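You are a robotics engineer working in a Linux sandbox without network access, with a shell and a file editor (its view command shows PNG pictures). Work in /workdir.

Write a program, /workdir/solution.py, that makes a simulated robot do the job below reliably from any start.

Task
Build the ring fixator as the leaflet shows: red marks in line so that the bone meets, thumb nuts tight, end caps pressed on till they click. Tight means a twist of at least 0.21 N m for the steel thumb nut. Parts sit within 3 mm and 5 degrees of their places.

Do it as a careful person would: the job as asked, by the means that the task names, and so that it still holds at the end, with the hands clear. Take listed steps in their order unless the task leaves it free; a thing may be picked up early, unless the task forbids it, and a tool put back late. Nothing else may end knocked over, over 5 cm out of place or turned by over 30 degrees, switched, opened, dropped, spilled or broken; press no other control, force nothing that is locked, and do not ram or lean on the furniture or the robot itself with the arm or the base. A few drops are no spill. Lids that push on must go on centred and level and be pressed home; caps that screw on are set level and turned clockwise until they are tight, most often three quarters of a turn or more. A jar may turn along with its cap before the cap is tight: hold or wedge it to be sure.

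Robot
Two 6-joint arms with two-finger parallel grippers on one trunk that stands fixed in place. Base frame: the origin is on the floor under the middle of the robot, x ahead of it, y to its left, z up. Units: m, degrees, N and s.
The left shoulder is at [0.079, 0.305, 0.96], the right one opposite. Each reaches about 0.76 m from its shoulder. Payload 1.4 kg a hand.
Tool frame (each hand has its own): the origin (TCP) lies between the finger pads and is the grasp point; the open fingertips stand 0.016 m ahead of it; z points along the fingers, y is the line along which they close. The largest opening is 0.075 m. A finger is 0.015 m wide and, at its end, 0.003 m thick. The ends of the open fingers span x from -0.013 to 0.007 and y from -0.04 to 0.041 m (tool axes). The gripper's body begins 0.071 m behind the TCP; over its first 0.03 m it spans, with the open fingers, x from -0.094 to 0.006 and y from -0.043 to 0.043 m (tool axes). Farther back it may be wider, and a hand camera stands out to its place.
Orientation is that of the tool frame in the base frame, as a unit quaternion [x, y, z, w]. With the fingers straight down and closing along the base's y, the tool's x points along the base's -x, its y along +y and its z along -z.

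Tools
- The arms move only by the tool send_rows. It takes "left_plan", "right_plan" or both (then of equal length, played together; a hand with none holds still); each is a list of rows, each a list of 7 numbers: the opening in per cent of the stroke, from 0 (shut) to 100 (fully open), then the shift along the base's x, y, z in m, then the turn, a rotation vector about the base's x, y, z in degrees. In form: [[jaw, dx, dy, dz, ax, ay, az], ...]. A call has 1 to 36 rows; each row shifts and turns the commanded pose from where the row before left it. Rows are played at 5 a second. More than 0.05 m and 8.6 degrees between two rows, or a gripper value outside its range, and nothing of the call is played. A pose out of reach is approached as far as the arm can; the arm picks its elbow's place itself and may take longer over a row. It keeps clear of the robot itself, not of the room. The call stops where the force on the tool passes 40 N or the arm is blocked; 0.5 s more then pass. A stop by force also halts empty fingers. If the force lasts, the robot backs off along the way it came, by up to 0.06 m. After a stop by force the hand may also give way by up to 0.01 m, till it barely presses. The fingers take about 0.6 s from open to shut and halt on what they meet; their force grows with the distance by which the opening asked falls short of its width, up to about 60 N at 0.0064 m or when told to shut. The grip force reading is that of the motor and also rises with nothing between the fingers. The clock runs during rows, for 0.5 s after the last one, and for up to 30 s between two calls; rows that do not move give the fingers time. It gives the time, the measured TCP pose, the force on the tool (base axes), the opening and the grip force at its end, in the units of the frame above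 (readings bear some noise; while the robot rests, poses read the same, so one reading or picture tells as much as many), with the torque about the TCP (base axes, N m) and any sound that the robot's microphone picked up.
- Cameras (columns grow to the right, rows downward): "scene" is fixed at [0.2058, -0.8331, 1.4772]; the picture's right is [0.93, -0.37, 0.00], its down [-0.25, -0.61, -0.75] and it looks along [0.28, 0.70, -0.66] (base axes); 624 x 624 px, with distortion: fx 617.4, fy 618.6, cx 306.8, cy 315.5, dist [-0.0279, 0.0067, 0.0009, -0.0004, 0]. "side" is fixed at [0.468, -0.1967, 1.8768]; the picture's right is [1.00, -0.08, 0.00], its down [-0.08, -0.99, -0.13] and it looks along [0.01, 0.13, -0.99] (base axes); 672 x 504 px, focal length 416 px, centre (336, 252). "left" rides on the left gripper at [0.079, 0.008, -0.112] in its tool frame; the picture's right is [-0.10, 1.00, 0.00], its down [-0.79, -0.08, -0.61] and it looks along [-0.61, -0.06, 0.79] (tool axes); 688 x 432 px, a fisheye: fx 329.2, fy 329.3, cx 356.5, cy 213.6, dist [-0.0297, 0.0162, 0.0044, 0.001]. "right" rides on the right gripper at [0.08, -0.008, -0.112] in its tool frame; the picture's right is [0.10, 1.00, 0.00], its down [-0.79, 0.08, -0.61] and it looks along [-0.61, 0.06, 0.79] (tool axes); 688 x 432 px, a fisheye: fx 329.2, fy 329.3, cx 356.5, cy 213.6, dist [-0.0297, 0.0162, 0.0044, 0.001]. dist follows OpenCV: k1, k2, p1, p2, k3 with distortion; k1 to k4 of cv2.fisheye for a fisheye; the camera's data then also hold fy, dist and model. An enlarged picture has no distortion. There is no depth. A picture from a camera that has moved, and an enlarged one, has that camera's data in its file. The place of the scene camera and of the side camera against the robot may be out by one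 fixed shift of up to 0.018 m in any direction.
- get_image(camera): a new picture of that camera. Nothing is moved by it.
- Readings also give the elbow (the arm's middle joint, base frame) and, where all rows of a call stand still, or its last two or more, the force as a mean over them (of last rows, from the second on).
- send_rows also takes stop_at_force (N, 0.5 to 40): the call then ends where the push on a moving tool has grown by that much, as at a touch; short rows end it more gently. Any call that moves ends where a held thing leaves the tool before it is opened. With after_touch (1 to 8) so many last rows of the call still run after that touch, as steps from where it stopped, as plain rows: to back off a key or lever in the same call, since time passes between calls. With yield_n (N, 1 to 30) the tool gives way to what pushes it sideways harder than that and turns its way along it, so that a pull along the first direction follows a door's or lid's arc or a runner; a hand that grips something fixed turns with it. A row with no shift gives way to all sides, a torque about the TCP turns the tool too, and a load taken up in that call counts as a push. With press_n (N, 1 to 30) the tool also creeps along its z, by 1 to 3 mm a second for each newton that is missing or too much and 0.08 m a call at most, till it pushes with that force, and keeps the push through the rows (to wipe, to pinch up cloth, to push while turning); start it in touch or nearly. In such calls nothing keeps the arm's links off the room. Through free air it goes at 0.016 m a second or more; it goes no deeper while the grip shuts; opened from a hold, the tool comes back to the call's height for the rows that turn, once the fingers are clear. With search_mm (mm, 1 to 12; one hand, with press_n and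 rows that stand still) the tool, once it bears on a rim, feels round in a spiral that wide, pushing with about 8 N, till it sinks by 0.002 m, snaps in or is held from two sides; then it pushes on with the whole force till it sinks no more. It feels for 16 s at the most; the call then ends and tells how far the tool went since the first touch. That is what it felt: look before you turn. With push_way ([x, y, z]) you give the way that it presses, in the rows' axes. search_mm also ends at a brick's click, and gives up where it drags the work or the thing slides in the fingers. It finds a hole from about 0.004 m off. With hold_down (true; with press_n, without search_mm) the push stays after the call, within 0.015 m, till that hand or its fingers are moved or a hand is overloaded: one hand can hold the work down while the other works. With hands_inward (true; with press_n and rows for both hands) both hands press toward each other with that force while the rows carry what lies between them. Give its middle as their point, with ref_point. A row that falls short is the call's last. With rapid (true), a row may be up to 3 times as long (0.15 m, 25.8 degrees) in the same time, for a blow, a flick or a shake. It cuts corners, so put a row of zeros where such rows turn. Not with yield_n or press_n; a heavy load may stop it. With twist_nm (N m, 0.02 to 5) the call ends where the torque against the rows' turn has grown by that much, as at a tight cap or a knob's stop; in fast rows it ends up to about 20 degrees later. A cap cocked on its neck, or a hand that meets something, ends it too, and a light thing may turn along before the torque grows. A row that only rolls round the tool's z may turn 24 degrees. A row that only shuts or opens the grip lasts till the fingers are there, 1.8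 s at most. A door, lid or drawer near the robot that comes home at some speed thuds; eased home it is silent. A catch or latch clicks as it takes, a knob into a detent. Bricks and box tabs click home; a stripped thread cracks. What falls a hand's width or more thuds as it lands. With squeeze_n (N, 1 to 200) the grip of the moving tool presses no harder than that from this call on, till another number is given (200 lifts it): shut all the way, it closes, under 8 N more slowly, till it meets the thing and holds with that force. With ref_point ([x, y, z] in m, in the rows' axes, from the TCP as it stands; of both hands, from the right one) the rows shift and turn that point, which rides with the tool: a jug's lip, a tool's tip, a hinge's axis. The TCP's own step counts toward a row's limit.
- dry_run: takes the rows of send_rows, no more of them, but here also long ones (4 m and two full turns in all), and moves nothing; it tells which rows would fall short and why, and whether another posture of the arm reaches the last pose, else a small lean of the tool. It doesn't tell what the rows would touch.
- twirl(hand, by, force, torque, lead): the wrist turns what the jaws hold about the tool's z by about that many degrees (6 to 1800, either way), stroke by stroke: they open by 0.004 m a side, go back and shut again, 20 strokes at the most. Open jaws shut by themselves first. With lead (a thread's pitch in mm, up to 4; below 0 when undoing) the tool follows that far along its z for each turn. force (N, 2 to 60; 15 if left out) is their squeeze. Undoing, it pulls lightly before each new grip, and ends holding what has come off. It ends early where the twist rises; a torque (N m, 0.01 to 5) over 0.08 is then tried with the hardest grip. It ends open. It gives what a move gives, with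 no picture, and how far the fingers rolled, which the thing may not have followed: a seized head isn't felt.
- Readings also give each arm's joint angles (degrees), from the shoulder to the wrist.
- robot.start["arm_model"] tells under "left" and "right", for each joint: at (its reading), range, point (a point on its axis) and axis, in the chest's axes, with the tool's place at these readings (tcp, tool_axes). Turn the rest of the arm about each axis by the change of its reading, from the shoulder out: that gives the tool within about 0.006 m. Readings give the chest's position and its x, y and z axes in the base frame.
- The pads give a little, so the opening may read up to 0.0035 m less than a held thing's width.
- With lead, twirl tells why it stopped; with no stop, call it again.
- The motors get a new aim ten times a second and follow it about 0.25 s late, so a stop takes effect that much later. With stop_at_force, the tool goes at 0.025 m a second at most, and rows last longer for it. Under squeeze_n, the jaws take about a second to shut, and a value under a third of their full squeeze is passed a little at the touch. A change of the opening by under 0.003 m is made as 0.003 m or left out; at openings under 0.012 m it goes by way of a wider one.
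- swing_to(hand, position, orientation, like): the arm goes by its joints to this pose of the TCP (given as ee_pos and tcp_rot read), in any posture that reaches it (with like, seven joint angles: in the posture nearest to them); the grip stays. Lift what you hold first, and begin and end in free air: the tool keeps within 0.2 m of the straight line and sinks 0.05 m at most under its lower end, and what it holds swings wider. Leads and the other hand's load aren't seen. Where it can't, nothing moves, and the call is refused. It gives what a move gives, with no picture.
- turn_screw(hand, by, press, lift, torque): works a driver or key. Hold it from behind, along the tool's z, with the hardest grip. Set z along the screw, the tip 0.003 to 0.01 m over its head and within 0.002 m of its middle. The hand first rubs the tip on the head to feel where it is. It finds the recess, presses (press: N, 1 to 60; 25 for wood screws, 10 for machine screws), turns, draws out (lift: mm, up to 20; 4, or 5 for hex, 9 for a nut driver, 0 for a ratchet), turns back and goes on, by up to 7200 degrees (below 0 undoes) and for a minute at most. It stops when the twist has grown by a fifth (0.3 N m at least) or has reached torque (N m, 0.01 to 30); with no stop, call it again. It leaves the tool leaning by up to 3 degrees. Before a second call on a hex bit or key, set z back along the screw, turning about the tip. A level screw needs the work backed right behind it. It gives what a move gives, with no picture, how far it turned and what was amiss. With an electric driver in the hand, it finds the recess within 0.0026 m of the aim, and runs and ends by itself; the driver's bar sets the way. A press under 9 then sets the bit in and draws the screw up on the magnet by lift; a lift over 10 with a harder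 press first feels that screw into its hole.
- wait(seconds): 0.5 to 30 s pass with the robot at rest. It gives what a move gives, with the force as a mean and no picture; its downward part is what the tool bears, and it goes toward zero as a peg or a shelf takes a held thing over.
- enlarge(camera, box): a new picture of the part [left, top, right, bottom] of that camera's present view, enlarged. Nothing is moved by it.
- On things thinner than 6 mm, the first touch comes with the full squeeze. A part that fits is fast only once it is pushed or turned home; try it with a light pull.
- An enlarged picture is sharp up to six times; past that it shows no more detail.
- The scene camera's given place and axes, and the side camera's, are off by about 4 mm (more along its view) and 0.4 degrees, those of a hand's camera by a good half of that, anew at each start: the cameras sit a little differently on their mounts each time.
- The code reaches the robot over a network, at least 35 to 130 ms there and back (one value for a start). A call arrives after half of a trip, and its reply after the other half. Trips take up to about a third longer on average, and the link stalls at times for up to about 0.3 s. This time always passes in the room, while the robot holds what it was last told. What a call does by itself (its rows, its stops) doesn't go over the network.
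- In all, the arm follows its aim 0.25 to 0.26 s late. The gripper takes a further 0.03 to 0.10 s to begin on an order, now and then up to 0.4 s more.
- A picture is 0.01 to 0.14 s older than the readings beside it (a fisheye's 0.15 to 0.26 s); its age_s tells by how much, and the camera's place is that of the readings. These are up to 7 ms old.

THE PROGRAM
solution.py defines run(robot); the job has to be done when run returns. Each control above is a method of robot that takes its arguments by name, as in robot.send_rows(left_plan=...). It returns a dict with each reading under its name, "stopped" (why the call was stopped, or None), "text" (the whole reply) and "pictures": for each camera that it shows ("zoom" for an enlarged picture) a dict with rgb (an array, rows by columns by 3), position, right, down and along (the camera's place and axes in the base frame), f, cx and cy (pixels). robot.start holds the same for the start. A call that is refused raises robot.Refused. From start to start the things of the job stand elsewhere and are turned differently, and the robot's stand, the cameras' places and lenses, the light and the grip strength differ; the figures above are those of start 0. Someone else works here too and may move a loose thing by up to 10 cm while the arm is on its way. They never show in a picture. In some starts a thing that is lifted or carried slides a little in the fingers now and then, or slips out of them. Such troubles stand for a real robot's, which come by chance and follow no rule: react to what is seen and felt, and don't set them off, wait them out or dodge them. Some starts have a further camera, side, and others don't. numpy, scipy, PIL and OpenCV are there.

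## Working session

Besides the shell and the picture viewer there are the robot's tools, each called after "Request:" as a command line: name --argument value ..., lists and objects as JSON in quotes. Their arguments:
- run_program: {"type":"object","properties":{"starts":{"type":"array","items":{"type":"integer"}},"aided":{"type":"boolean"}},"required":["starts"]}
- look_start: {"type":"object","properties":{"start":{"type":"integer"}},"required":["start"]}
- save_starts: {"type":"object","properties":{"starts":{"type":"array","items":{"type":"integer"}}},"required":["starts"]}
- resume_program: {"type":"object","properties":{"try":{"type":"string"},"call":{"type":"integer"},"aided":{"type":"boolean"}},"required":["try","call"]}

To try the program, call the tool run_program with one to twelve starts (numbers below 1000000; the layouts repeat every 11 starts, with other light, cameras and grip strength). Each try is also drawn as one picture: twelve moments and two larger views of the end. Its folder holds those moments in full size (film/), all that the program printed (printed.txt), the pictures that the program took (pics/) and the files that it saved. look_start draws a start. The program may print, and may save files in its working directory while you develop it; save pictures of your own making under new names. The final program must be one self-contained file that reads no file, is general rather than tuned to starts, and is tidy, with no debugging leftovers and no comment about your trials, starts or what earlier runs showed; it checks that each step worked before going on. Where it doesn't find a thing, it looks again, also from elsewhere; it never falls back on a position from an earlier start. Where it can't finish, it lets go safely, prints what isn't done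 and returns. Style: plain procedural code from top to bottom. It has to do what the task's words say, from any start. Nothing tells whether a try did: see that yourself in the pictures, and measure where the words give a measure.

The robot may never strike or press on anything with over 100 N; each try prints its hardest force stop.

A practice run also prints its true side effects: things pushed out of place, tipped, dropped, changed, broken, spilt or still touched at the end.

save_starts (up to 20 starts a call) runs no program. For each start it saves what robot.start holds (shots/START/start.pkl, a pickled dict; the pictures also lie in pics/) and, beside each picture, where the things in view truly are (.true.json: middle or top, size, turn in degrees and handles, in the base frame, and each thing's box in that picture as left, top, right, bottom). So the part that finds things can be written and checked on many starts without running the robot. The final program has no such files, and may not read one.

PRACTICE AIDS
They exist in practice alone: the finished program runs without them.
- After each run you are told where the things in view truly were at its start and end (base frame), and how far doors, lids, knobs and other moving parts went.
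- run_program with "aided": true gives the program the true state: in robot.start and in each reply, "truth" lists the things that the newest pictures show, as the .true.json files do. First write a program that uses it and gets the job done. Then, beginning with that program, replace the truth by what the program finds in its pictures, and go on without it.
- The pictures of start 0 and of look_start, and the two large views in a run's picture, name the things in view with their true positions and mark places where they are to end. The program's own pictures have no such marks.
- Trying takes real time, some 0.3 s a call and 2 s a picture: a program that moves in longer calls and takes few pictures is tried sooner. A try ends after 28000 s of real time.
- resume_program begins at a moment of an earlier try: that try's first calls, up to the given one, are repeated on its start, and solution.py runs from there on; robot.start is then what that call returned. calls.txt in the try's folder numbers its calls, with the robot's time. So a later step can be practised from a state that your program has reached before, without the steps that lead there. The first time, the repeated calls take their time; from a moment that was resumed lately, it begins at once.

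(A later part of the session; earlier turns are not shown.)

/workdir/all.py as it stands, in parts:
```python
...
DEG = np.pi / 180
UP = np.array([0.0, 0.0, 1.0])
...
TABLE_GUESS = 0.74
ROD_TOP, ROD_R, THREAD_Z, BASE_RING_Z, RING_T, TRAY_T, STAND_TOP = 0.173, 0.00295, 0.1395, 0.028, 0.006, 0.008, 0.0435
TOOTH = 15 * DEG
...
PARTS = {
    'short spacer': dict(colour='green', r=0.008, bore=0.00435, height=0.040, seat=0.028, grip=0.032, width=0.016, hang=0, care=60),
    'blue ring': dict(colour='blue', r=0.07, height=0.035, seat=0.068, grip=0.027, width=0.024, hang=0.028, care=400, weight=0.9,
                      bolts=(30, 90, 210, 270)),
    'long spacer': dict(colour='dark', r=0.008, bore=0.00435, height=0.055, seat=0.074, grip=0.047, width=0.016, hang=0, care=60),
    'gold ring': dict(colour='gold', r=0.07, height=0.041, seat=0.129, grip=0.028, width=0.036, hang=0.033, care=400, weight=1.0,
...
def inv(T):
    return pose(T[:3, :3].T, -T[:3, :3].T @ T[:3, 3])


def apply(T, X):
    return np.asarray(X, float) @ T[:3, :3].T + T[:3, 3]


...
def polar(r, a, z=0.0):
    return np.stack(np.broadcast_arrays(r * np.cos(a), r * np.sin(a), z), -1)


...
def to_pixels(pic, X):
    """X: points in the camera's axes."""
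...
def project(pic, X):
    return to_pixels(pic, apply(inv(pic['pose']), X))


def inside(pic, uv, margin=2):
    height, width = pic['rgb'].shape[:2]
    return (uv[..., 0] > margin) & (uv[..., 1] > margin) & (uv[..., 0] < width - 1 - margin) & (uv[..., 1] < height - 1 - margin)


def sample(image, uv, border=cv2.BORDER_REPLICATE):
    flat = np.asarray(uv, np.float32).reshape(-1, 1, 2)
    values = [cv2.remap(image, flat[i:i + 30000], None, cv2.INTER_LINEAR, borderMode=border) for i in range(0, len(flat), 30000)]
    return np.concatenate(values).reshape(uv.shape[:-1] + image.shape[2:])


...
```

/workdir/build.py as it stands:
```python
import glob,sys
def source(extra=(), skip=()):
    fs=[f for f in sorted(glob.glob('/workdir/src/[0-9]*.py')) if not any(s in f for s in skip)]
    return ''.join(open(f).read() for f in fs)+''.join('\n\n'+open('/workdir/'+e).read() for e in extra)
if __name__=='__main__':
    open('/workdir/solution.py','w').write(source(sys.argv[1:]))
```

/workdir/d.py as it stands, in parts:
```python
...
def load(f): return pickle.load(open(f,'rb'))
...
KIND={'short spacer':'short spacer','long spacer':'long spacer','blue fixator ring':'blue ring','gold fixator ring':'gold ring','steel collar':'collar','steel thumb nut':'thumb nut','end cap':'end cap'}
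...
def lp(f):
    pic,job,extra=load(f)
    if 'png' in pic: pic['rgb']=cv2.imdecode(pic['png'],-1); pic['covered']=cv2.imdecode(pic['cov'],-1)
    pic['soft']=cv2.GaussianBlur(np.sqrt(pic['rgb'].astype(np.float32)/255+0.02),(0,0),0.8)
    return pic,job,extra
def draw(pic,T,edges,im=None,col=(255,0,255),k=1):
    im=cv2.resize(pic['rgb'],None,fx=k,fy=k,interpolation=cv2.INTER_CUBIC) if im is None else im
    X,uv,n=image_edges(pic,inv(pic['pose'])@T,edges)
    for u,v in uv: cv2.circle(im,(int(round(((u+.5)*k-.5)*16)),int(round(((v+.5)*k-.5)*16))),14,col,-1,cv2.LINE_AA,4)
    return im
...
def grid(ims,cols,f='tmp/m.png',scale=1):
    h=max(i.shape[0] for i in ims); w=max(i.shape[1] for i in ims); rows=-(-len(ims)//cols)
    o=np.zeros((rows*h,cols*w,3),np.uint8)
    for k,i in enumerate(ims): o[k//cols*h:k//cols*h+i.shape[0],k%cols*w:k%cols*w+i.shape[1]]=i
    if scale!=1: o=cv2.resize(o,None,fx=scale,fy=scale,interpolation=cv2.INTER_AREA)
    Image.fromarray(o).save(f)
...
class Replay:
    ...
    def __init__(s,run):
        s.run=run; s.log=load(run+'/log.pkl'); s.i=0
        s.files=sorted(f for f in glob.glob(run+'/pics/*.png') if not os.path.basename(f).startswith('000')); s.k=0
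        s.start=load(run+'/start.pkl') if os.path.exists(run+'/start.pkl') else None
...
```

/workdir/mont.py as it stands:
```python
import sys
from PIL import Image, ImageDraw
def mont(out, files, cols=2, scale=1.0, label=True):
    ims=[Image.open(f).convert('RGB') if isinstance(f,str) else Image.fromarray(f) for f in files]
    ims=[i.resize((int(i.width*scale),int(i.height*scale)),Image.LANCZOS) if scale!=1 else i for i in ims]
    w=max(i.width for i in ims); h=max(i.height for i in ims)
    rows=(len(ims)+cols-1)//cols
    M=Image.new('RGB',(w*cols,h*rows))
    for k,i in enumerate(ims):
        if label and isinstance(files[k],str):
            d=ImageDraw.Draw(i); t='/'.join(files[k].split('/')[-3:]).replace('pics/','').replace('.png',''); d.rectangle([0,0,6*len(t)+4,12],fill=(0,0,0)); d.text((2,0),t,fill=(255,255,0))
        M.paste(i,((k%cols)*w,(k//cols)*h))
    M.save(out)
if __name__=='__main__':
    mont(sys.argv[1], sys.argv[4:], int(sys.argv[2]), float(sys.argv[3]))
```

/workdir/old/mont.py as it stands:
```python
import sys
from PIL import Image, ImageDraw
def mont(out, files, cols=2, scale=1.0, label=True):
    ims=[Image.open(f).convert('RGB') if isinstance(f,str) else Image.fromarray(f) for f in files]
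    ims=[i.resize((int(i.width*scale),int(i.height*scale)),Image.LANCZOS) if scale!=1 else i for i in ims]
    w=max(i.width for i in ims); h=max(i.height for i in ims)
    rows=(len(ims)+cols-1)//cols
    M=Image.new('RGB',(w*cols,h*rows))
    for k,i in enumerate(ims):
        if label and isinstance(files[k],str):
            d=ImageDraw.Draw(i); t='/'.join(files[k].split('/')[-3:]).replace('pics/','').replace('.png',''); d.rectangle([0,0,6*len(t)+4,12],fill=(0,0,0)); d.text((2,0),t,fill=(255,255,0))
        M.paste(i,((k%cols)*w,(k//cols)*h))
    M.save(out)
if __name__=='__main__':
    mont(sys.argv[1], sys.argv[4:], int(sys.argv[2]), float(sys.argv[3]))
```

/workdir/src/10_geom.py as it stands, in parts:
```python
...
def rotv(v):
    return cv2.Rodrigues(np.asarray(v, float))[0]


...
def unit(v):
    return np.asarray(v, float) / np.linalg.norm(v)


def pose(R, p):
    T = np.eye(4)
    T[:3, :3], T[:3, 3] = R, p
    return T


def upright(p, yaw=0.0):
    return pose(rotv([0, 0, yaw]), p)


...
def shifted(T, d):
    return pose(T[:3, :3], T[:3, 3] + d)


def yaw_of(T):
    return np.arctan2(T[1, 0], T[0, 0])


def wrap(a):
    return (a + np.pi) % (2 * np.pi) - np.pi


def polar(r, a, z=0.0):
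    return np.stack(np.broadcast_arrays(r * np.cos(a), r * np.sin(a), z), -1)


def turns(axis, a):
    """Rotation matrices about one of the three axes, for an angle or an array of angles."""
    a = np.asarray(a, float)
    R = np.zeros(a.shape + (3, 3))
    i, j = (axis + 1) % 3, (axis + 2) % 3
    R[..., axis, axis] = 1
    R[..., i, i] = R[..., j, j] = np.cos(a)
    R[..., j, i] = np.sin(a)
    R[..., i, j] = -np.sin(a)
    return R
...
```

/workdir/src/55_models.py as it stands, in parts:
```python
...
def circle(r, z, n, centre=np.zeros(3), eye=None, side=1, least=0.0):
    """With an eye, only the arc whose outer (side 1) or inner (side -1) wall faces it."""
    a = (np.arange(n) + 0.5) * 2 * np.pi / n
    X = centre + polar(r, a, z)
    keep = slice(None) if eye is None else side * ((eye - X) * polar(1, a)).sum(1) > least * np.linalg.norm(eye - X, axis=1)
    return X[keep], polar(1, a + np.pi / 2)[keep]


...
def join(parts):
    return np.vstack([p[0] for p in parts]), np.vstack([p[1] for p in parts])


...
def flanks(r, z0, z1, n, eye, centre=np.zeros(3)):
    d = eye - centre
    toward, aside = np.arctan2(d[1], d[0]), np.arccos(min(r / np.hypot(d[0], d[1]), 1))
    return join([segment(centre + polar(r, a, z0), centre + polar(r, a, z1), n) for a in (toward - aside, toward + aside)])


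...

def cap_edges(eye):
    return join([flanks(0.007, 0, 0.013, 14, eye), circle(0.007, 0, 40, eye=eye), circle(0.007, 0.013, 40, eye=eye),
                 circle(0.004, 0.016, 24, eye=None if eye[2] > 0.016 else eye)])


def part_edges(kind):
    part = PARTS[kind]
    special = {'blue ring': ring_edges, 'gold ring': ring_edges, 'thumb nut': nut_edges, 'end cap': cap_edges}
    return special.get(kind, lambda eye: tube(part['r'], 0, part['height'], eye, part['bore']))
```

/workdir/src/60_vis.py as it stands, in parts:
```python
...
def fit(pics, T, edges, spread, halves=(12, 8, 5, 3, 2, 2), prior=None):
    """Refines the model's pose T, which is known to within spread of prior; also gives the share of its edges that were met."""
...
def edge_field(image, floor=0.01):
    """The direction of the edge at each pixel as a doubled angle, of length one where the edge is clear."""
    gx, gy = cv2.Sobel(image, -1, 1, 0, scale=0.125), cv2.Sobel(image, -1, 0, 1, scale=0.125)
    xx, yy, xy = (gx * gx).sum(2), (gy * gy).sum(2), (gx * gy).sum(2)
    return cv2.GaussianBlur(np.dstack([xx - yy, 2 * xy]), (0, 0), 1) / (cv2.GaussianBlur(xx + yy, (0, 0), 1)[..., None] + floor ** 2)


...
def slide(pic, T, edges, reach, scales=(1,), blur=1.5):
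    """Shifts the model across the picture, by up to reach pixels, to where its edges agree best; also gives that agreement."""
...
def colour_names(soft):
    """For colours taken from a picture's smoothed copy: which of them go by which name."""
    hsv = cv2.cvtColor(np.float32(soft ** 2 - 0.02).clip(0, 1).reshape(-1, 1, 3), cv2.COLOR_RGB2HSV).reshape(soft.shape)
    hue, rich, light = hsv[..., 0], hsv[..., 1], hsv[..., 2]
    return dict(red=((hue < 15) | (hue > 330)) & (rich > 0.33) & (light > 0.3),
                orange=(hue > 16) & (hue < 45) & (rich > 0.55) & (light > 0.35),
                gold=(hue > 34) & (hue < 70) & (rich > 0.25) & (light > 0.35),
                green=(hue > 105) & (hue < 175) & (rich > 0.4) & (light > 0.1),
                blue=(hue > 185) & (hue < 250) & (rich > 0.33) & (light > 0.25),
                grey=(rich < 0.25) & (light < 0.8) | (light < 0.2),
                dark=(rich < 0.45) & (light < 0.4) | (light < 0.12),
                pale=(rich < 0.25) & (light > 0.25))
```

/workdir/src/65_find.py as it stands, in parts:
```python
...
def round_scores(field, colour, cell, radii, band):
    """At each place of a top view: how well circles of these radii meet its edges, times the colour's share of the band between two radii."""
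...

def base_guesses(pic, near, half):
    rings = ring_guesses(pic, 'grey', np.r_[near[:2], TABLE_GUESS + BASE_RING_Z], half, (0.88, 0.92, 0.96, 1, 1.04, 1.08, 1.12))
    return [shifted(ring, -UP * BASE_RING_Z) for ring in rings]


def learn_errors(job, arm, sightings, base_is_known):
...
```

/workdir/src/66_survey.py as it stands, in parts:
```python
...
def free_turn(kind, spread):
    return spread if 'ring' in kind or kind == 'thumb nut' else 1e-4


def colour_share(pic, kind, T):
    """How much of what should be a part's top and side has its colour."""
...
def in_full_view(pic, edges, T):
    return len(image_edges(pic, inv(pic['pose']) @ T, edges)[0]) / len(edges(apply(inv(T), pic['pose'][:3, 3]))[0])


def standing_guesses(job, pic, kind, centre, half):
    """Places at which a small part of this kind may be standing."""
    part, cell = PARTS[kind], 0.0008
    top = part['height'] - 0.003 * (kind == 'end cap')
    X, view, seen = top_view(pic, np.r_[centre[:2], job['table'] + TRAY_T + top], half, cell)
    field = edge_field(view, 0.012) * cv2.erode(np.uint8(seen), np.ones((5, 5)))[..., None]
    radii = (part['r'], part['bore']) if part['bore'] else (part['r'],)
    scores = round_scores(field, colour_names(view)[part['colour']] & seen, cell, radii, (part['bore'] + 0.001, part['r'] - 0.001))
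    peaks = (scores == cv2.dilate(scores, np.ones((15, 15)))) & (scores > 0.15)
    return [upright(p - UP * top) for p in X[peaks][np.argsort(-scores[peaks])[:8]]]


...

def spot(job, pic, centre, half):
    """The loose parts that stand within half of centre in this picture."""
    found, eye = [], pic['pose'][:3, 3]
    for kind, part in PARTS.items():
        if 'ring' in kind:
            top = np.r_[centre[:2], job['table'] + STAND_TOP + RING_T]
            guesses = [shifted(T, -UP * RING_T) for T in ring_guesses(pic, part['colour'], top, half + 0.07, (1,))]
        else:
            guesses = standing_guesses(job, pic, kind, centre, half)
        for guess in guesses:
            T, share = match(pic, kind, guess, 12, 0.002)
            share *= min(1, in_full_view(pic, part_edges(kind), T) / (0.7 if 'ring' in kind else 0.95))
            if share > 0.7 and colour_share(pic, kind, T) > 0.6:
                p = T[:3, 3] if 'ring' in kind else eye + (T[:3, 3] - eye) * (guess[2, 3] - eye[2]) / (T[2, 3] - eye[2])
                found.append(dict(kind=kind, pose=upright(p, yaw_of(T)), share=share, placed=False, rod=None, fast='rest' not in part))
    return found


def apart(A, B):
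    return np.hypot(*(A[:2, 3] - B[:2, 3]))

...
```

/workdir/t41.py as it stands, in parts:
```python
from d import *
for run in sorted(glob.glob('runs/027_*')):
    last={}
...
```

View /workdir/tmp/m.png

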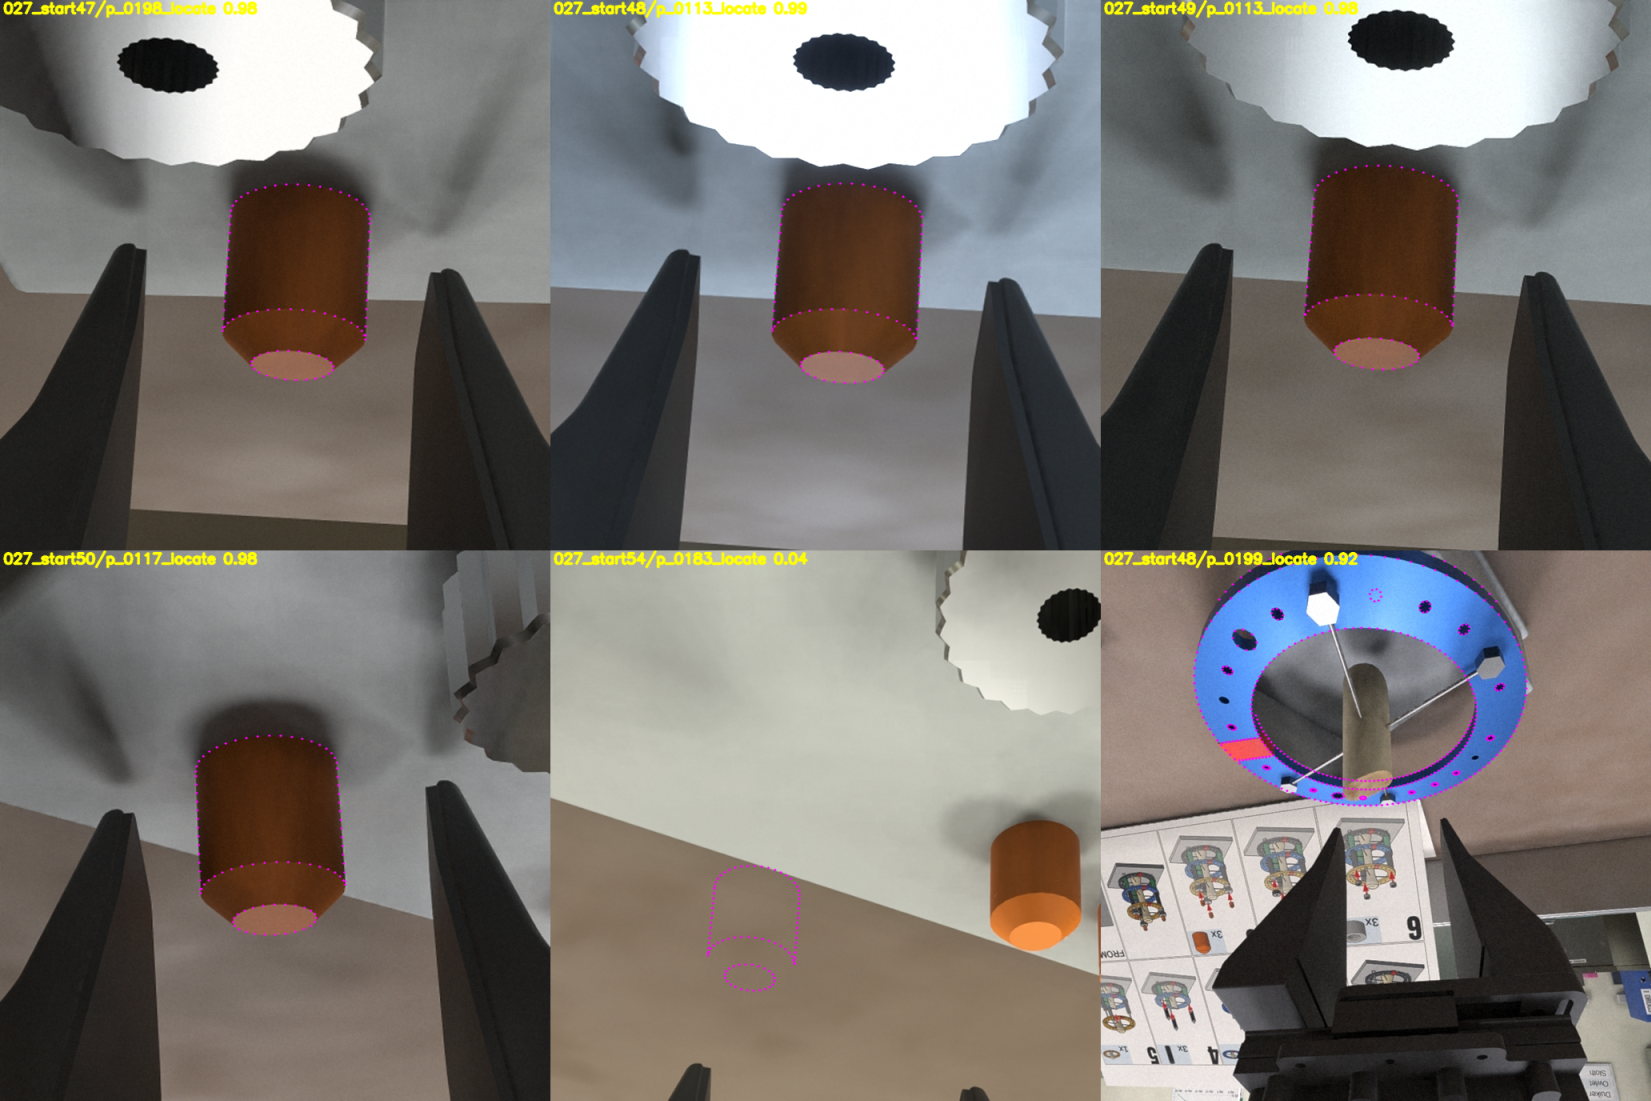

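```bash
cd /workdir && cat > t42.py <<'E'
from d import *
ims=[]
for run in sorted(glob.glob('runs/027_*')):
    seen=set()
    for f in sorted(glob.glob(run+'/p_*_drop.pkl')):
        pic,job,ex=lp(f)
        T=[t for t in ex['truth'] if t['tilt']>3 and np.hypot(*(np.array(t['centre'][:2])-ex['centre'][:2]))<0.14]
        new=[t for t in T if tuple(np.round(t['centre'],2)) not in seen]
        if new:
            for t in T: seen.add(tuple(np.round(t['centre'],2)))
            im=pic['rgb'].copy(); cv2.putText(im,f[9:-9],(4,24),0,0.9,(255,255,0),2,cv2.LINE_AA); ims.append(im)
print(len(ims), ims[0].shape)
grid(ims,4,scale=0.62)
E
python3 t42.py
```

```text
14 (688, 688, 3)
```

View /workdir/tmp/m.png

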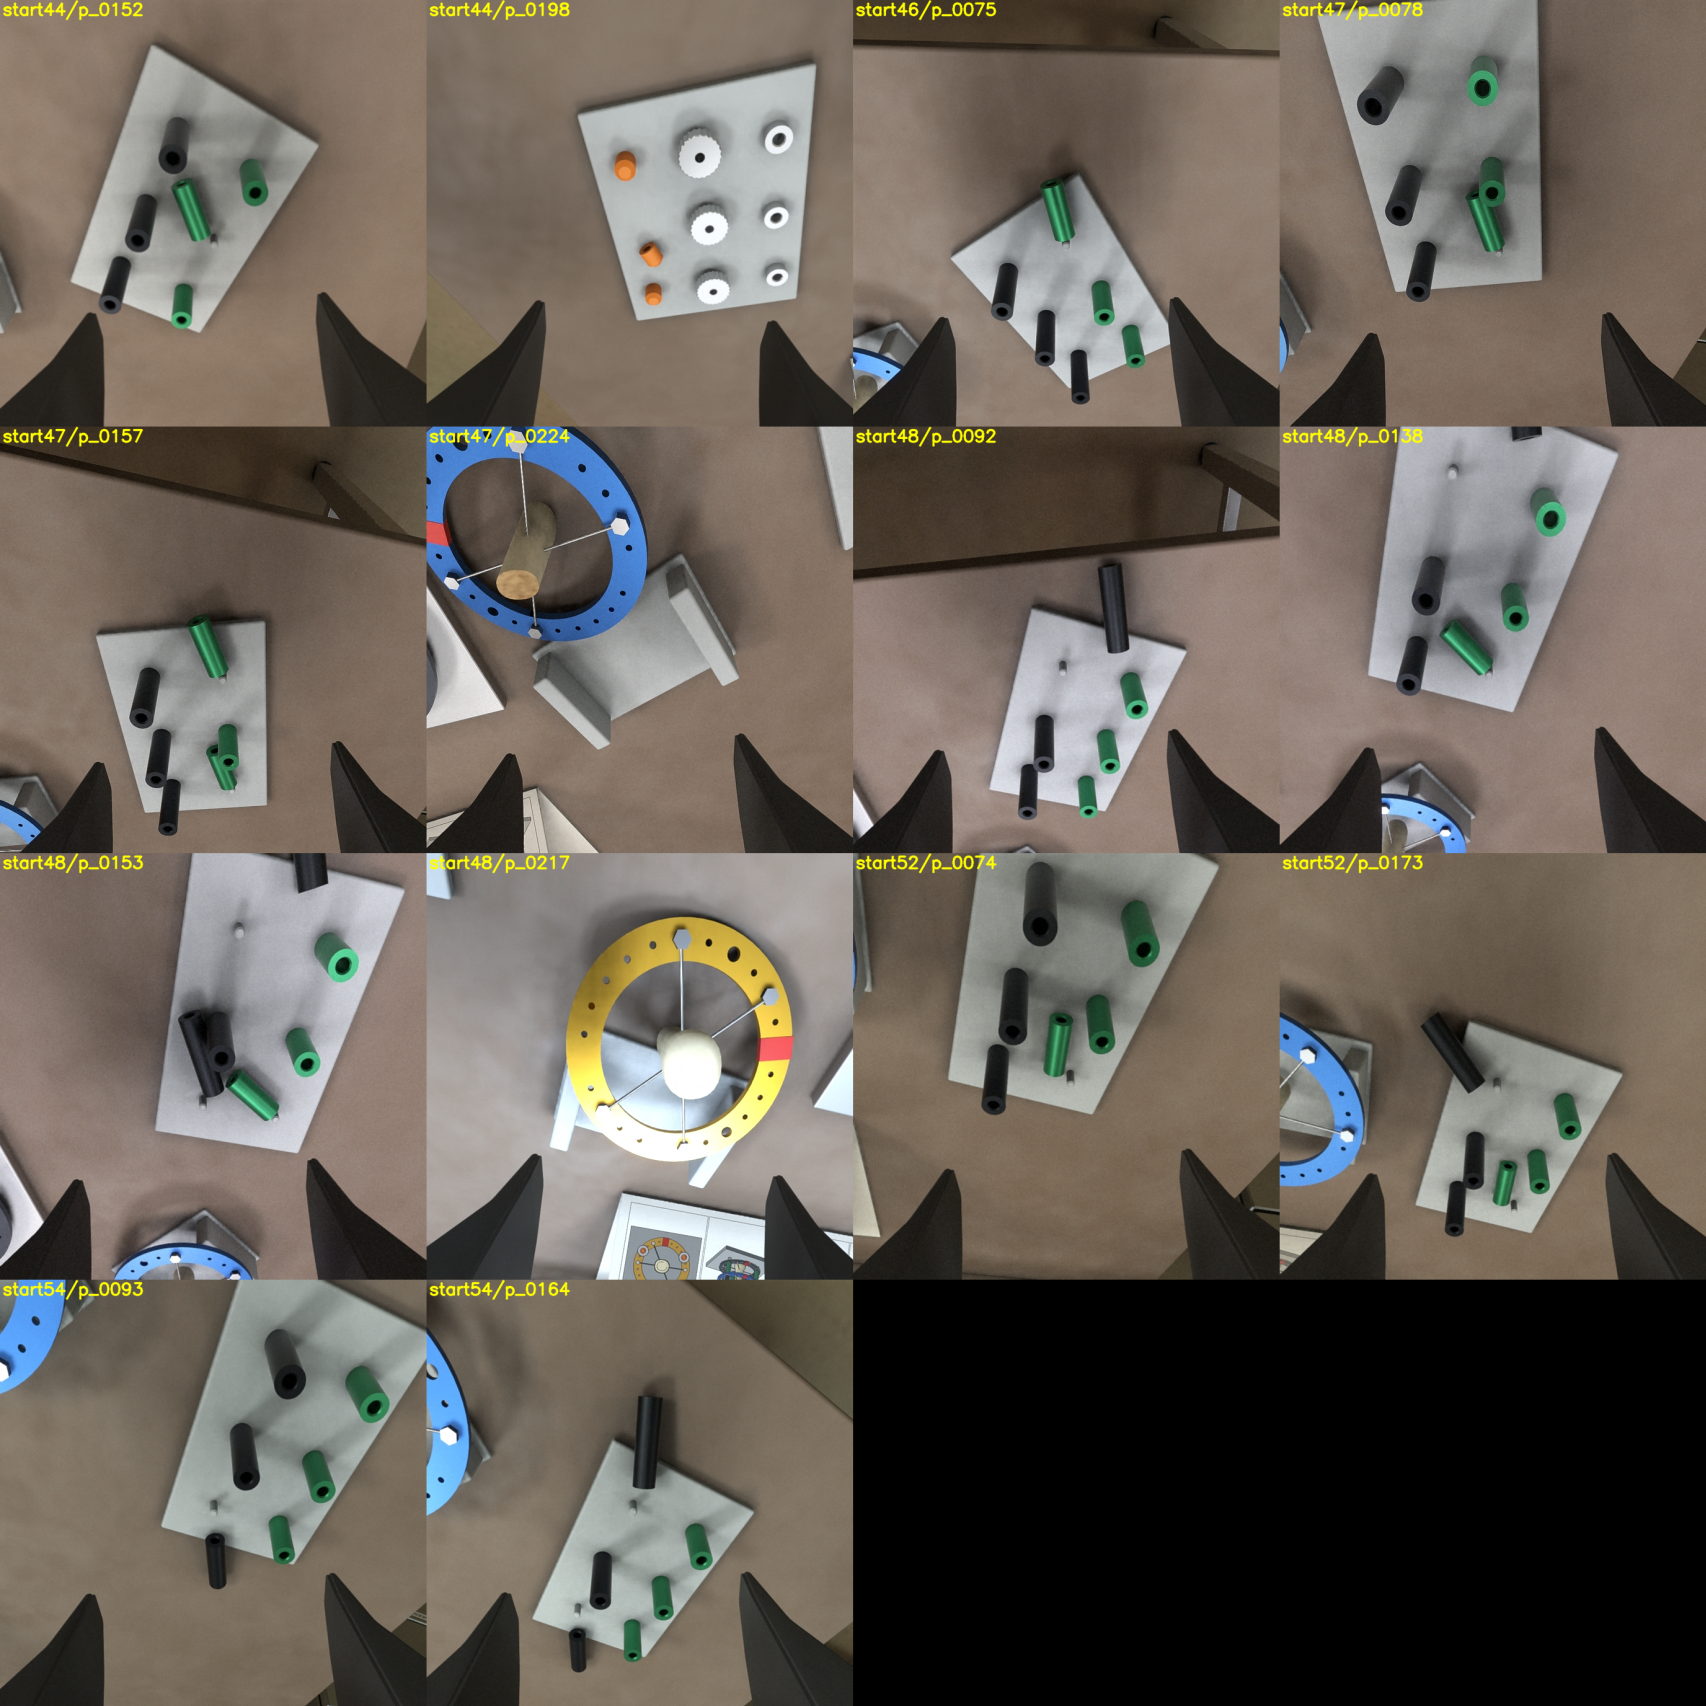

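```bash
cd /workdir && cp -r src old/src_v1 && cat > t43.py <<'E'
from d import *
import collections
S=collections.defaultdict(list)
for f in glob.glob('runs/02[567]_*/p_*_locate.pkl'):
    pic,job,ex=lp(f)
    if ex['share']<0.8: continue
    kind=ex['kind']; T=ex['T']; part=PARTS[kind]
    if 'ring' in kind: Xs={'top':polar(0.066, np.arange(36) * np.pi / 18, RING_T)}
    else:
        toward = np.arctan2(*apply(inv(T), pic['pose'][:3, 3])[1::-1])
        Xs={'top':polar((part['r'] + part['bore']) / 2, toward + np.linspace(-1.5, 1.5, 12), part['height'] - 0.003 * (kind == 'end cap')),'side':polar(part['r'], toward, np.linspace(0.003, part['height'] - 0.003, 12))}
    for k,X in Xs.items():
        uv=project(pic,apply(T,X)); ok=inside(pic,uv)&(sample(pic['covered'],uv)==0)
        if ok.sum()<3: continue
        soft=sample(pic['soft'],uv[ok]); hsv=cv2.cvtColor(np.float32(soft**2-0.02).clip(0,1).reshape(-1,1,3),cv2.COLOR_RGB2HSV).reshape(-1,3)
        S[kind,k].append(np.median(hsv,0))
for k in sorted(S):
    a=np.array(S[k]); print(k,len(a),*['%s %s'%(n,np.percentile(a[:,i],[0,5,50,95,100]).round(2)) for i,n in enumerate('HSV')])
E
python3 t43.py
```

```text
('blue ring', 'top') 19 H [208.27 212.29 216.1  217.1  217.13] S [0.51 0.56 0.59 0.65 0.65] V [0.52 0.54 0.77 0.93 0.96]
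('collar', 'side') 48 H [ 34.46  37.52  87.5  208.74 213.97] S [0.01 0.02 0.06 0.13 0.18] V [0.22 0.25 0.36 0.46 0.62]
('collar', 'top') 48 H [ 21.51  23.02 154.95 252.85 348.19] S [0.   0.   0.03 0.08 0.11] V [0.53 0.61 0.91 1.   1.  ]
('end cap', 'side') 42 H [23.03 23.3  24.77 25.67 26.94] S [0.66 0.67 0.77 0.81 0.82] V [0.27 0.3  0.39 0.54 0.66]
('end cap', 'top') 42 H [22.46 22.93 24.67 26.09 28.34] S [0.67 0.71 0.77 0.8  0.83] V [0.35 0.35 0.5  0.76 0.93]
('gold ring', 'top') 20 H [38.98 40.13 43.35 52.62 57.63] S [0.53 0.54 0.63 0.74 0.75] V [0.62 0.64 0.82 1.   1.  ]
('long spacer', 'side') 44 H [ 37.29  50.69 194.27 214.73 231.19] S [0.03 0.06 0.14 0.22 0.26] V [0.03 0.04 0.06 0.08 0.08]
('long spacer', 'top') 44 H [ 13.89  30.79 191.62 242.1  246.32] S [0.01 0.01 0.06 0.14 0.3 ] V [0.05 0.1  0.26 0.35 0.42]
('short spacer', 'side') 50 H [133.72 136.96 143.19 146.68 147.47] S [0.62 0.62 0.64 0.67 0.69] V [0.17 0.2  0.24 0.3  0.31]
('short spacer', 'top') 50 H [111.88 126.59 141.41 147.5  149.48] S [0.27 0.35 0.46 0.6  0.65] V [0.11 0.18 0.55 0.74 0.79]
('thumb nut', 'side') 83 H [ 22.23  28.42  46.93 207.59 224.04] S [0.01 0.03 0.1  0.36 0.48] V [0.16 0.24 0.38 0.56 0.65]
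('thumb nut', 'top') 83 H [ 21.77  35.73 160.06 228.73 354.14] S [0.   0.   0.03 0.08 0.09] V [0.37 0.39 0.71 1.   1.  ]
```

```bash
cd /workdir && cat > tmp/edit1.py <<'E'
import re
def sub(f, a, b, n=1):
    s = open('src/' + f).read()
    assert s.count(a) >= 1, (f, a)
    assert n != 1 or s.count(a) == 1, (f, a, s.count(a))
    open('src/' + f, 'w').write(s.replace(a, b))
def func(f, name, new):
    s = open('src/' + f).read()
    m = re.search(r'^def %s\(.*?(?=\n\n\n|\Z)' % name, s, re.S | re.M)
    assert m, (f, name)
    if new: s = s[:m.start()] + new.strip('\n') + ('\n' if m.end() == len(s) else '') + s[m.end():]
    else: s = s[:m.start()] + s[m.end() + 3:] if m.end() < len(s) else s[:m.start() - 2]
    open('src/' + f, 'w').write(s)
E
cp tmp/edit1.py ed.py && cat > tmp/edit2.py <<'E'
import sys; sys.path.insert(0, '/workdir')
from ed import *
func('10_geom.py', 'yaw_of', '''
def yaw_of(T):
    return np.arctan2(T[1, 0] - T[0, 1], T[0, 0] + T[1, 1])


def lean_of(T):
    """How far a pose's z leans from upright, and toward which heading."""
    return np.arctan2(np.hypot(*T[:2, 2]), T[2, 2]), np.arctan2(T[1, 2], T[0, 2])


def leaning(p, lean, toward):
    return pose(rotv(polar(lean, toward + np.pi / 2)), p)


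def is_upright(T):
    return T[2, 2] > np.cos(4 * DEG)


def apart(A, B):
    return np.hypot(*(A[:2, 3] - B[:2, 3]))
''')
func('66_survey.py', 'apart', '')
func('55_models.py', 'tube', '''
def tube(r, z0, z1, eye, bore):
    parts = [flanks(r, z0, z1, max(6, int((z1 - z0) / 0.0012)), eye)]
    for z, beyond in ((z0, z0 - eye[2]), (z1, eye[2] - z1)):
        parts.append(circle(r, z, 40, eye=None if beyond > 0 else eye))
        if beyond > 0.1 * np.linalg.norm(eye):
            parts.append(circle(bore, z, 20))
    return join(parts)
''')
func('55_models.py', 'cap_edges', '''
def cap_edges(eye):
    below = -eye[2] / np.linalg.norm(eye)
    return join([flanks(0.007, 0, 0.013, 14, eye), circle(0.007, 0, 40, eye=None if below > 0 else eye), circle(0.007, 0.013, 40, eye=eye),
                 circle(0.004, 0.016, 24, eye=None if eye[2] > 0.016 else eye, least=below)] + [circle(0.003, 0, 16)] * int(below > 0.1))
''')
func('60_vis.py', 'top_view', '''
def face_view(pic, T, half, cell):
    """The picture laid out on the x-y plane of the pose T: the places, their colours and which of them are in view."""
    axis = np.arange(-half, half + cell / 2, cell)
    X = apply(T, np.stack(np.meshgrid(axis, axis, 0), -1)[:, :, 0])
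    C = apply(inv(pic['pose']), X)
    uv = to_pixels(pic, C)
    return X, sample(pic['soft'], uv), inside(pic, uv) & (C[..., 2] > 0.03) & (sample(pic['covered'], uv) == 0)
''')
sub('60_vis.py', "orange=(hue > 16) & (hue < 45) & (rich > 0.55) & (light > 0.35)", "orange=(hue > 16) & (hue < 45) & (rich > 0.57) & (light > 0.17)")
sub('60_vis.py', "green=(hue > 105) & (hue < 175) & (rich > 0.4) & (light > 0.1)", "green=(hue > 95) & (hue < 175) & (rich > 0.25) & (light > 0.06)")
sub('60_vis.py', "dark=(rich < 0.45) & (light < 0.4) | (light < 0.12)", "dark=(rich < 0.45) & (light < 0.45) | (light < 0.12),\n                black=(rich < 0.4) & (light < 0.25)")
func('65_find.py', 'ring_guesses', '''
def ring_guesses(pic, colour, planes, half, scales):
    """Rings of that colour on these planes, the likeliest first: the poses of their upper faces, turned by their red marks."""
    eye, guesses = pic['pose'][:3, 3], []
    for plane in planes:
        X, view, seen = face_view(pic, plane, half, 0.002)
        names = colour_names(view)
        field = edge_field(view, 0.02) * cv2.erode(np.uint8(seen), np.ones((5, 5)))[..., None]
        for scale in scales:
            scores = round_scores(field, names[colour] & seen, 0.002, (0.05 * scale, 0.07 * scale), 0.06 * scale + np.array([-0.007, 0.007]))
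            middle = X[np.unravel_index(scores.argmax(), scores.shape)]
            mark = X[names['red'] & seen & (np.abs(np.linalg.norm(X - middle, axis=2) - scale * 0.06) < 0.012)]
            if scores.max() > 0.2 and len(mark) >= 8:
                away = (middle - np.median(mark, axis=0)) @ plane[:3, :3]
                guesses.append((scores.max(), pose(plane[:3, :3] @ turns(2, np.arctan2(away[1], away[0])), eye + (middle - eye) / scale)))
    return [T for _, T in sorted(guesses, key=lambda guess: -guess[0])]
''')
func('65_find.py', 'base_guesses', '''
def base_guesses(pic, near, half):
    plane = upright(np.r_[near[:2], TABLE_GUESS + BASE_RING_Z])
    return [shifted(ring, -UP * BASE_RING_Z) for ring in ring_guesses(pic, 'grey', [plane], half, np.linspace(0.88, 1.12, 7))]
''')
func('66_survey.py', 'standing_guesses', '''
def best_places(scores, floor, count):
    peaks = np.argwhere((scores == cv2.dilate(scores, np.ones((15, 15)))) & (scores > floor))
    return sorted(map(tuple, peaks), key=lambda peak: -scores[peak])[:count]


def standing_guesses(job, pic, kind, centre, half):
    """Poses in which a small part of this kind may be standing."""
    part, cell = PARTS[kind], 0.0008
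    top = part['height'] - 0.003 * (kind == 'end cap')
    X, view, seen = face_view(pic, upright(np.r_[centre[:2], job['table'] + TRAY_T + top]), half, cell)
    field = edge_field(view, 0.012) * cv2.erode(np.uint8(seen), np.ones((5, 5)))[..., None]
    radii = (part['r'], part['bore']) if part['bore'] else (part['r'],)
    scores = round_scores(field, colour_names(view)[part['colour']] & seen, cell, radii, (part['bore'] + 0.001, part['r'] - 0.001))
    return [upright(X[peak] - UP * top) for peak in best_places(scores, 0.15, 8)]


def lying_guesses(job, pic, kind, centre, half):
    """Poses in which a coloured part of this kind may be lying on its side."""
    part, cell = PARTS[kind], 0.001
    X, view, seen = face_view(pic, upright(np.r_[centre[:2], job['table'] + 0.7 * TRAY_T + part['r']]), half, cell)
    colour = np.float32(colour_names(view)[part['colour'].replace('dark', 'black')] & seen)
    x, y = np.meshgrid(*[np.arange(-45, 46) * cell] * 2)
    headings, scores = np.arange(24) * np.pi / 24, []
    for a in headings:
        beyond = np.maximum(np.abs(x * np.cos(a) + y * np.sin(a)) - part['height'] / 2, np.abs(y * np.cos(a) - x * np.sin(a)) - part['r'])
        body, rim = np.float32(beyond < -0.0005), np.float32((beyond > 0.003) & (beyond < 0.008))
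        scores.append(cv2.filter2D(colour, -1, body / body.sum() - rim / rim.sum()))
    scores, guesses = np.array(scores), []
    for peak in best_places(scores.max(0), 0.45, 6):
        if kind == 'end cap':
            likely = np.arange(24) * np.pi / 12
        else:
            likely = headings[scores[:, peak[0], peak[1]].argmax()] + np.array([-5, 0, 5]) * DEG
        guesses.append([leaning(X[peak], np.pi / 2, a) @ upright(-UP * part['height'] / 2) for a in likely])
    return guesses


def tipped_ring_guesses(job, pic, kind, centre, half):
    """Poses in which a ring of this kind may be lying aslant."""
    X, view, seen = face_view(pic, upright(np.r_[centre[:2], job['table'] + 0.035]), half, 0.003)
    coloured = X[colour_names(view)[PARTS[kind]['colour']] & seen]
    if len(coloured) < 300:
        return []
    planes = [leaning(np.median(coloured, axis=0), lean * DEG, a * DEG) for lean in (10, 20, 30) for a in range(0, 360, 600 // lean)]
    return [T @ upright(-UP * RING_T) for T in ring_guesses(pic, PARTS[kind]['colour'], planes, 0.11, (1,))[:3]]
''')
func('66_survey.py', 'match', '''
def match(pic, kind, guesses, pixels, spread):
    """Lays a part's model on the picture near the best of the guesses: its pose there, and the share of its edges that are met."""
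    edges, standing = part_edges(kind), is_upright(guesses[0])
    starts = [T @ upright([0, 0, 0], k * TOOTH / 4) for T in guesses for k in range(4 if kind == 'thumb nut' else 1)]
    scales = 1 + np.linspace(-1, 1, 7) * min(0.06, 2 * spread / np.linalg.norm(starts[0][:3, 3] - pic['pose'][:3, 3]))
    T, _ = max((slide(pic, T, edges, int(min(pixels, 110)), scales) for T in starts), key=lambda found: found[1])
    lean = 0.1 if not standing else 0.03 if 'ring' in kind else 0.01
    halves = (8, 5, 5, 3, 2, 2) if standing else (16, 12, 8, 8, 5, 5, 3, 2, 2)
    T, share = fit([pic], T, edges, [spread] * 3 + [lean, lean, free_turn(kind, 0.05)], halves)
    return upright(T[:3, 3], yaw_of(T)) if is_upright(T) else T, share


def middle_of(kind, T):
    return apply(T, UP * (0 if 'ring' in kind else PARTS[kind]['height'] / 2))


def recognise(pic, kind, guesses):
    """The thing that the picture shows near one of these poses, or None."""
    T, share = match(pic, kind, guesses, 12, 0.002 if is_upright(guesses[0]) else 0.004)
    share *= min(1, in_full_view(pic, part_edges(kind), T) / (0.7 if 'ring' in kind else 0.95))
    if share < 0.72 or colour_share(pic, kind, T) < 0.6:
        return None
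    if 'ring' not in kind:
        ray = middle_of(kind, T) - pic['pose'][:3, 3]
        T = shifted(T, ray * (middle_of(kind, guesses[0]) - middle_of(kind, T))[2] / ray[2])
    return dict(kind=kind, pose=T, share=share, placed=False, rod=None, fast='rest' not in PARTS[kind])
''')
func('66_survey.py', 'spot', '''
def spot(job, pic, centre, half):
    """The loose parts within half of centre that this picture shows."""
    found = []
    for kind, part in PARTS.items():
        if 'ring' in kind:
            top = upright(np.r_[centre[:2], job['table'] + STAND_TOP + RING_T])
            guesses = [[shifted(T, -UP * RING_T)] for T in ring_guesses(pic, part['colour'], [top], half + 0.07, (1,))]
            guesses += [[T] for T in tipped_ring_guesses(job, pic, kind, centre, half + 0.07)]
        else:
            guesses = [[T] for T in standing_guesses(job, pic, kind, centre, half)]
            guesses += [] if part['colour'] == 'pale' else lying_guesses(job, pic, kind, centre, half)
        things, rays = [thing for poses in guesses if (thing := recognise(pic, kind, poses))], []
        for thing in sorted(things, key=lambda thing: -thing['share'] - 0.05 * is_upright(thing['pose'])):
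            ray = middle_of(kind, thing['pose']) - pic['pose'][:3, 3]
            if all(np.linalg.norm(np.cross(ray, other)) > part['r'] for other in rays):
                rays.append(unit(ray))
                found.append(thing)
    return found
''')
E
python3 tmp/edit2.py && cat > t44.py <<'E'
from d import *
import sys
ims=[]; t0=time.time(); n=0
for f in sys.argv[1:]:
    pic,job,ex=lp(f); n+=1
    truth=ex.get('truth')
    if truth is None:
        call=int(os.path.basename(f)[2:6]); run=os.path.dirname(f)
        if globals().get('RUN')!=run: RUN=run; LOG={n:r.get('truth') for n,nm,kw,r in load(run+'/log.pkl')}
        truth=LOG[call]
    found=spot(job,pic,ex['centre'],0.16); out=[]; bad=False
    T=[t for t in truth if t['name'] in KIND]
    for th in found:
        m=middle_of(th['kind'],th['pose']); lean=lean_of(th['pose'])[0]/DEG
        c=[(np.hypot(*(m-t['centre'])[:2]),i) for i,t in enumerate(T) if KIND[t['name']]==th['kind']]
        d,i=min(c,default=(1,0))
        if d<0.02:
            t=T[i]; t['hit']=1; tl=min(t['tilt'],180-t['tilt']); ll=min(lean,180-lean)
            if t['tilt']>3 or lean>0: out.append('%s %.2f lean %.0f/%d off %s'%(th['kind'],th['share'],lean,t['tilt'],(1000*(m-t['centre'])).round(0))); bad|=abs(tl-ll)>20
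        elif th['kind'] not in('thumb nut','end cap') or lean>0 or th['share']<0.8: out.append('FALSE? %s %.2f lean %.0f %s'%(th['kind'],th['share'],lean,m)); bad=True
    for t in T:
        uv=project(pic,np.array(t['centre']))
        if 'hit' not in t and t['tilt']>3 and inside(pic,uv,20) and np.hypot(*(t['centre']-ex['centre'])[:2])<0.16: out.append('MISSED %s %d'%(t['name'],t['tilt'])); bad=True
    if out: print(f[9:],'; '.join(out))
    if bad and len(ims)<12:
        im=pic['rgb'].copy()
        for th in found: draw(pic,th['pose'],part_edges(th['kind']),im,(255,0,255) if is_upright(th['pose']) else (255,255,0))
        cv2.putText(im,f[9:-9],(4,24),0,0.9,(255,255,0),2,cv2.LINE_AA); ims.append(im)
print(n,(time.time()-t0)/n)
if ims: grid(ims,4,scale=0.62)
E
python3 t44.py runs/027_start4[478]/p_*_drop.pkl
```

```text
start44/p_0152_drop.pkl MISSED short spacer 90
start44/p_0154_drop.pkl short spacer 0.88 lean 89/90 off [ 3.  4. -3.]
start44/p_0168_drop.pkl short spacer 0.84 lean 86/90 off [ 2.  3. -3.]
start44/p_0170_drop.pkl MISSED short spacer 90
start44/p_0198_drop.pkl end cap 0.81 lean 86/87 off [ 7. -4. -4.]
start44/p_0200_drop.pkl end cap 0.83 lean 87/87 off [ 5. -5. -4.]
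start44/p_0212_drop.pkl end cap 0.79 lean 87/87 off [ 7. -4. -4.]
start44/p_0214_drop.pkl end cap 0.82 lean 84/87 off [ 6. -7. -4.]
start47/p_0078_drop.pkl MISSED short spacer 90
start47/p_0080_drop.pkl short spacer 0.88 lean 89/90 off [-6. -1. -2.]
start47/p_0092_drop.pkl short spacer 0.86 lean 90/90 off [-7. -2. -2.]
start47/p_0094_drop.pkl short spacer 0.74 lean 90/90 off [-7. -1. -2.]
start47/p_0157_drop.pkl short spacer 0.79 lean 90/90 off [-8. -2. -2.]; MISSED short spacer 90
start47/p_0159_drop.pkl short spacer 0.92 lean 89/90 off [-7. -1. -2.]; short spacer 0.92 lean 89/90 off [-5. -1. -2.]
start47/p_0172_drop.pkl short spacer 0.94 lean 90/90 off [-8. -3. -2.]; short spacer 0.79 lean 89/90 off [-7. -2. -2.]
start47/p_0174_drop.pkl short spacer 0.93 lean 89/90 off [-5. -1. -2.]; short spacer 0.92 lean 89/90 off [-6. -2. -2.]
start47/p_0224_drop.pkl blue ring 0.97 lean 16/16 off [-9. -2. -9.]
start47/p_0226_drop.pkl MISSED blue fixator ring 16
start48/p_0092_drop.pkl long spacer 0.83 lean 81/100 off [16.  4. -2.]; FALSE? collar 0.77 lean 0 [0.5352 0.2532 0.7493]; FALSE? collar 0.76 lean 0 [0.4749 0.2764 0.7493]
start48/p_0094_drop.pkl MISSED long spacer 100
start48/p_0138_drop.pkl MISSED short spacer 90
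start48/p_0140_drop.pkl short spacer 0.90 lean 89/90 off [17.  5. -5.]
start48/p_0153_drop.pkl short spacer 0.73 lean 89/90 off [17.  4. -5.]; long spacer 0.82 lean 90/90 off [17.  4. -6.]
start48/p_0155_drop.pkl short spacer 0.90 lean 89/90 off [18.  5. -5.]; long spacer 0.87 lean 90/90 off [18.  5. -6.]
start48/p_0183_drop.pkl FALSE? thumb nut 0.79 lean 0 [ 0.5351 -0.4115  0.7523]
start48/p_0217_drop.pkl FALSE? gold ring 0.94 lean 26 [ 0.6058 -0.2011  0.7676]; MISSED gold fixator ring 25
start48/p_0219_drop.pkl FALSE? gold ring 0.95 lean 26 [ 0.6055 -0.199   0.7671]; MISSED gold fixator ring 25
66 2.5402212901548906
```

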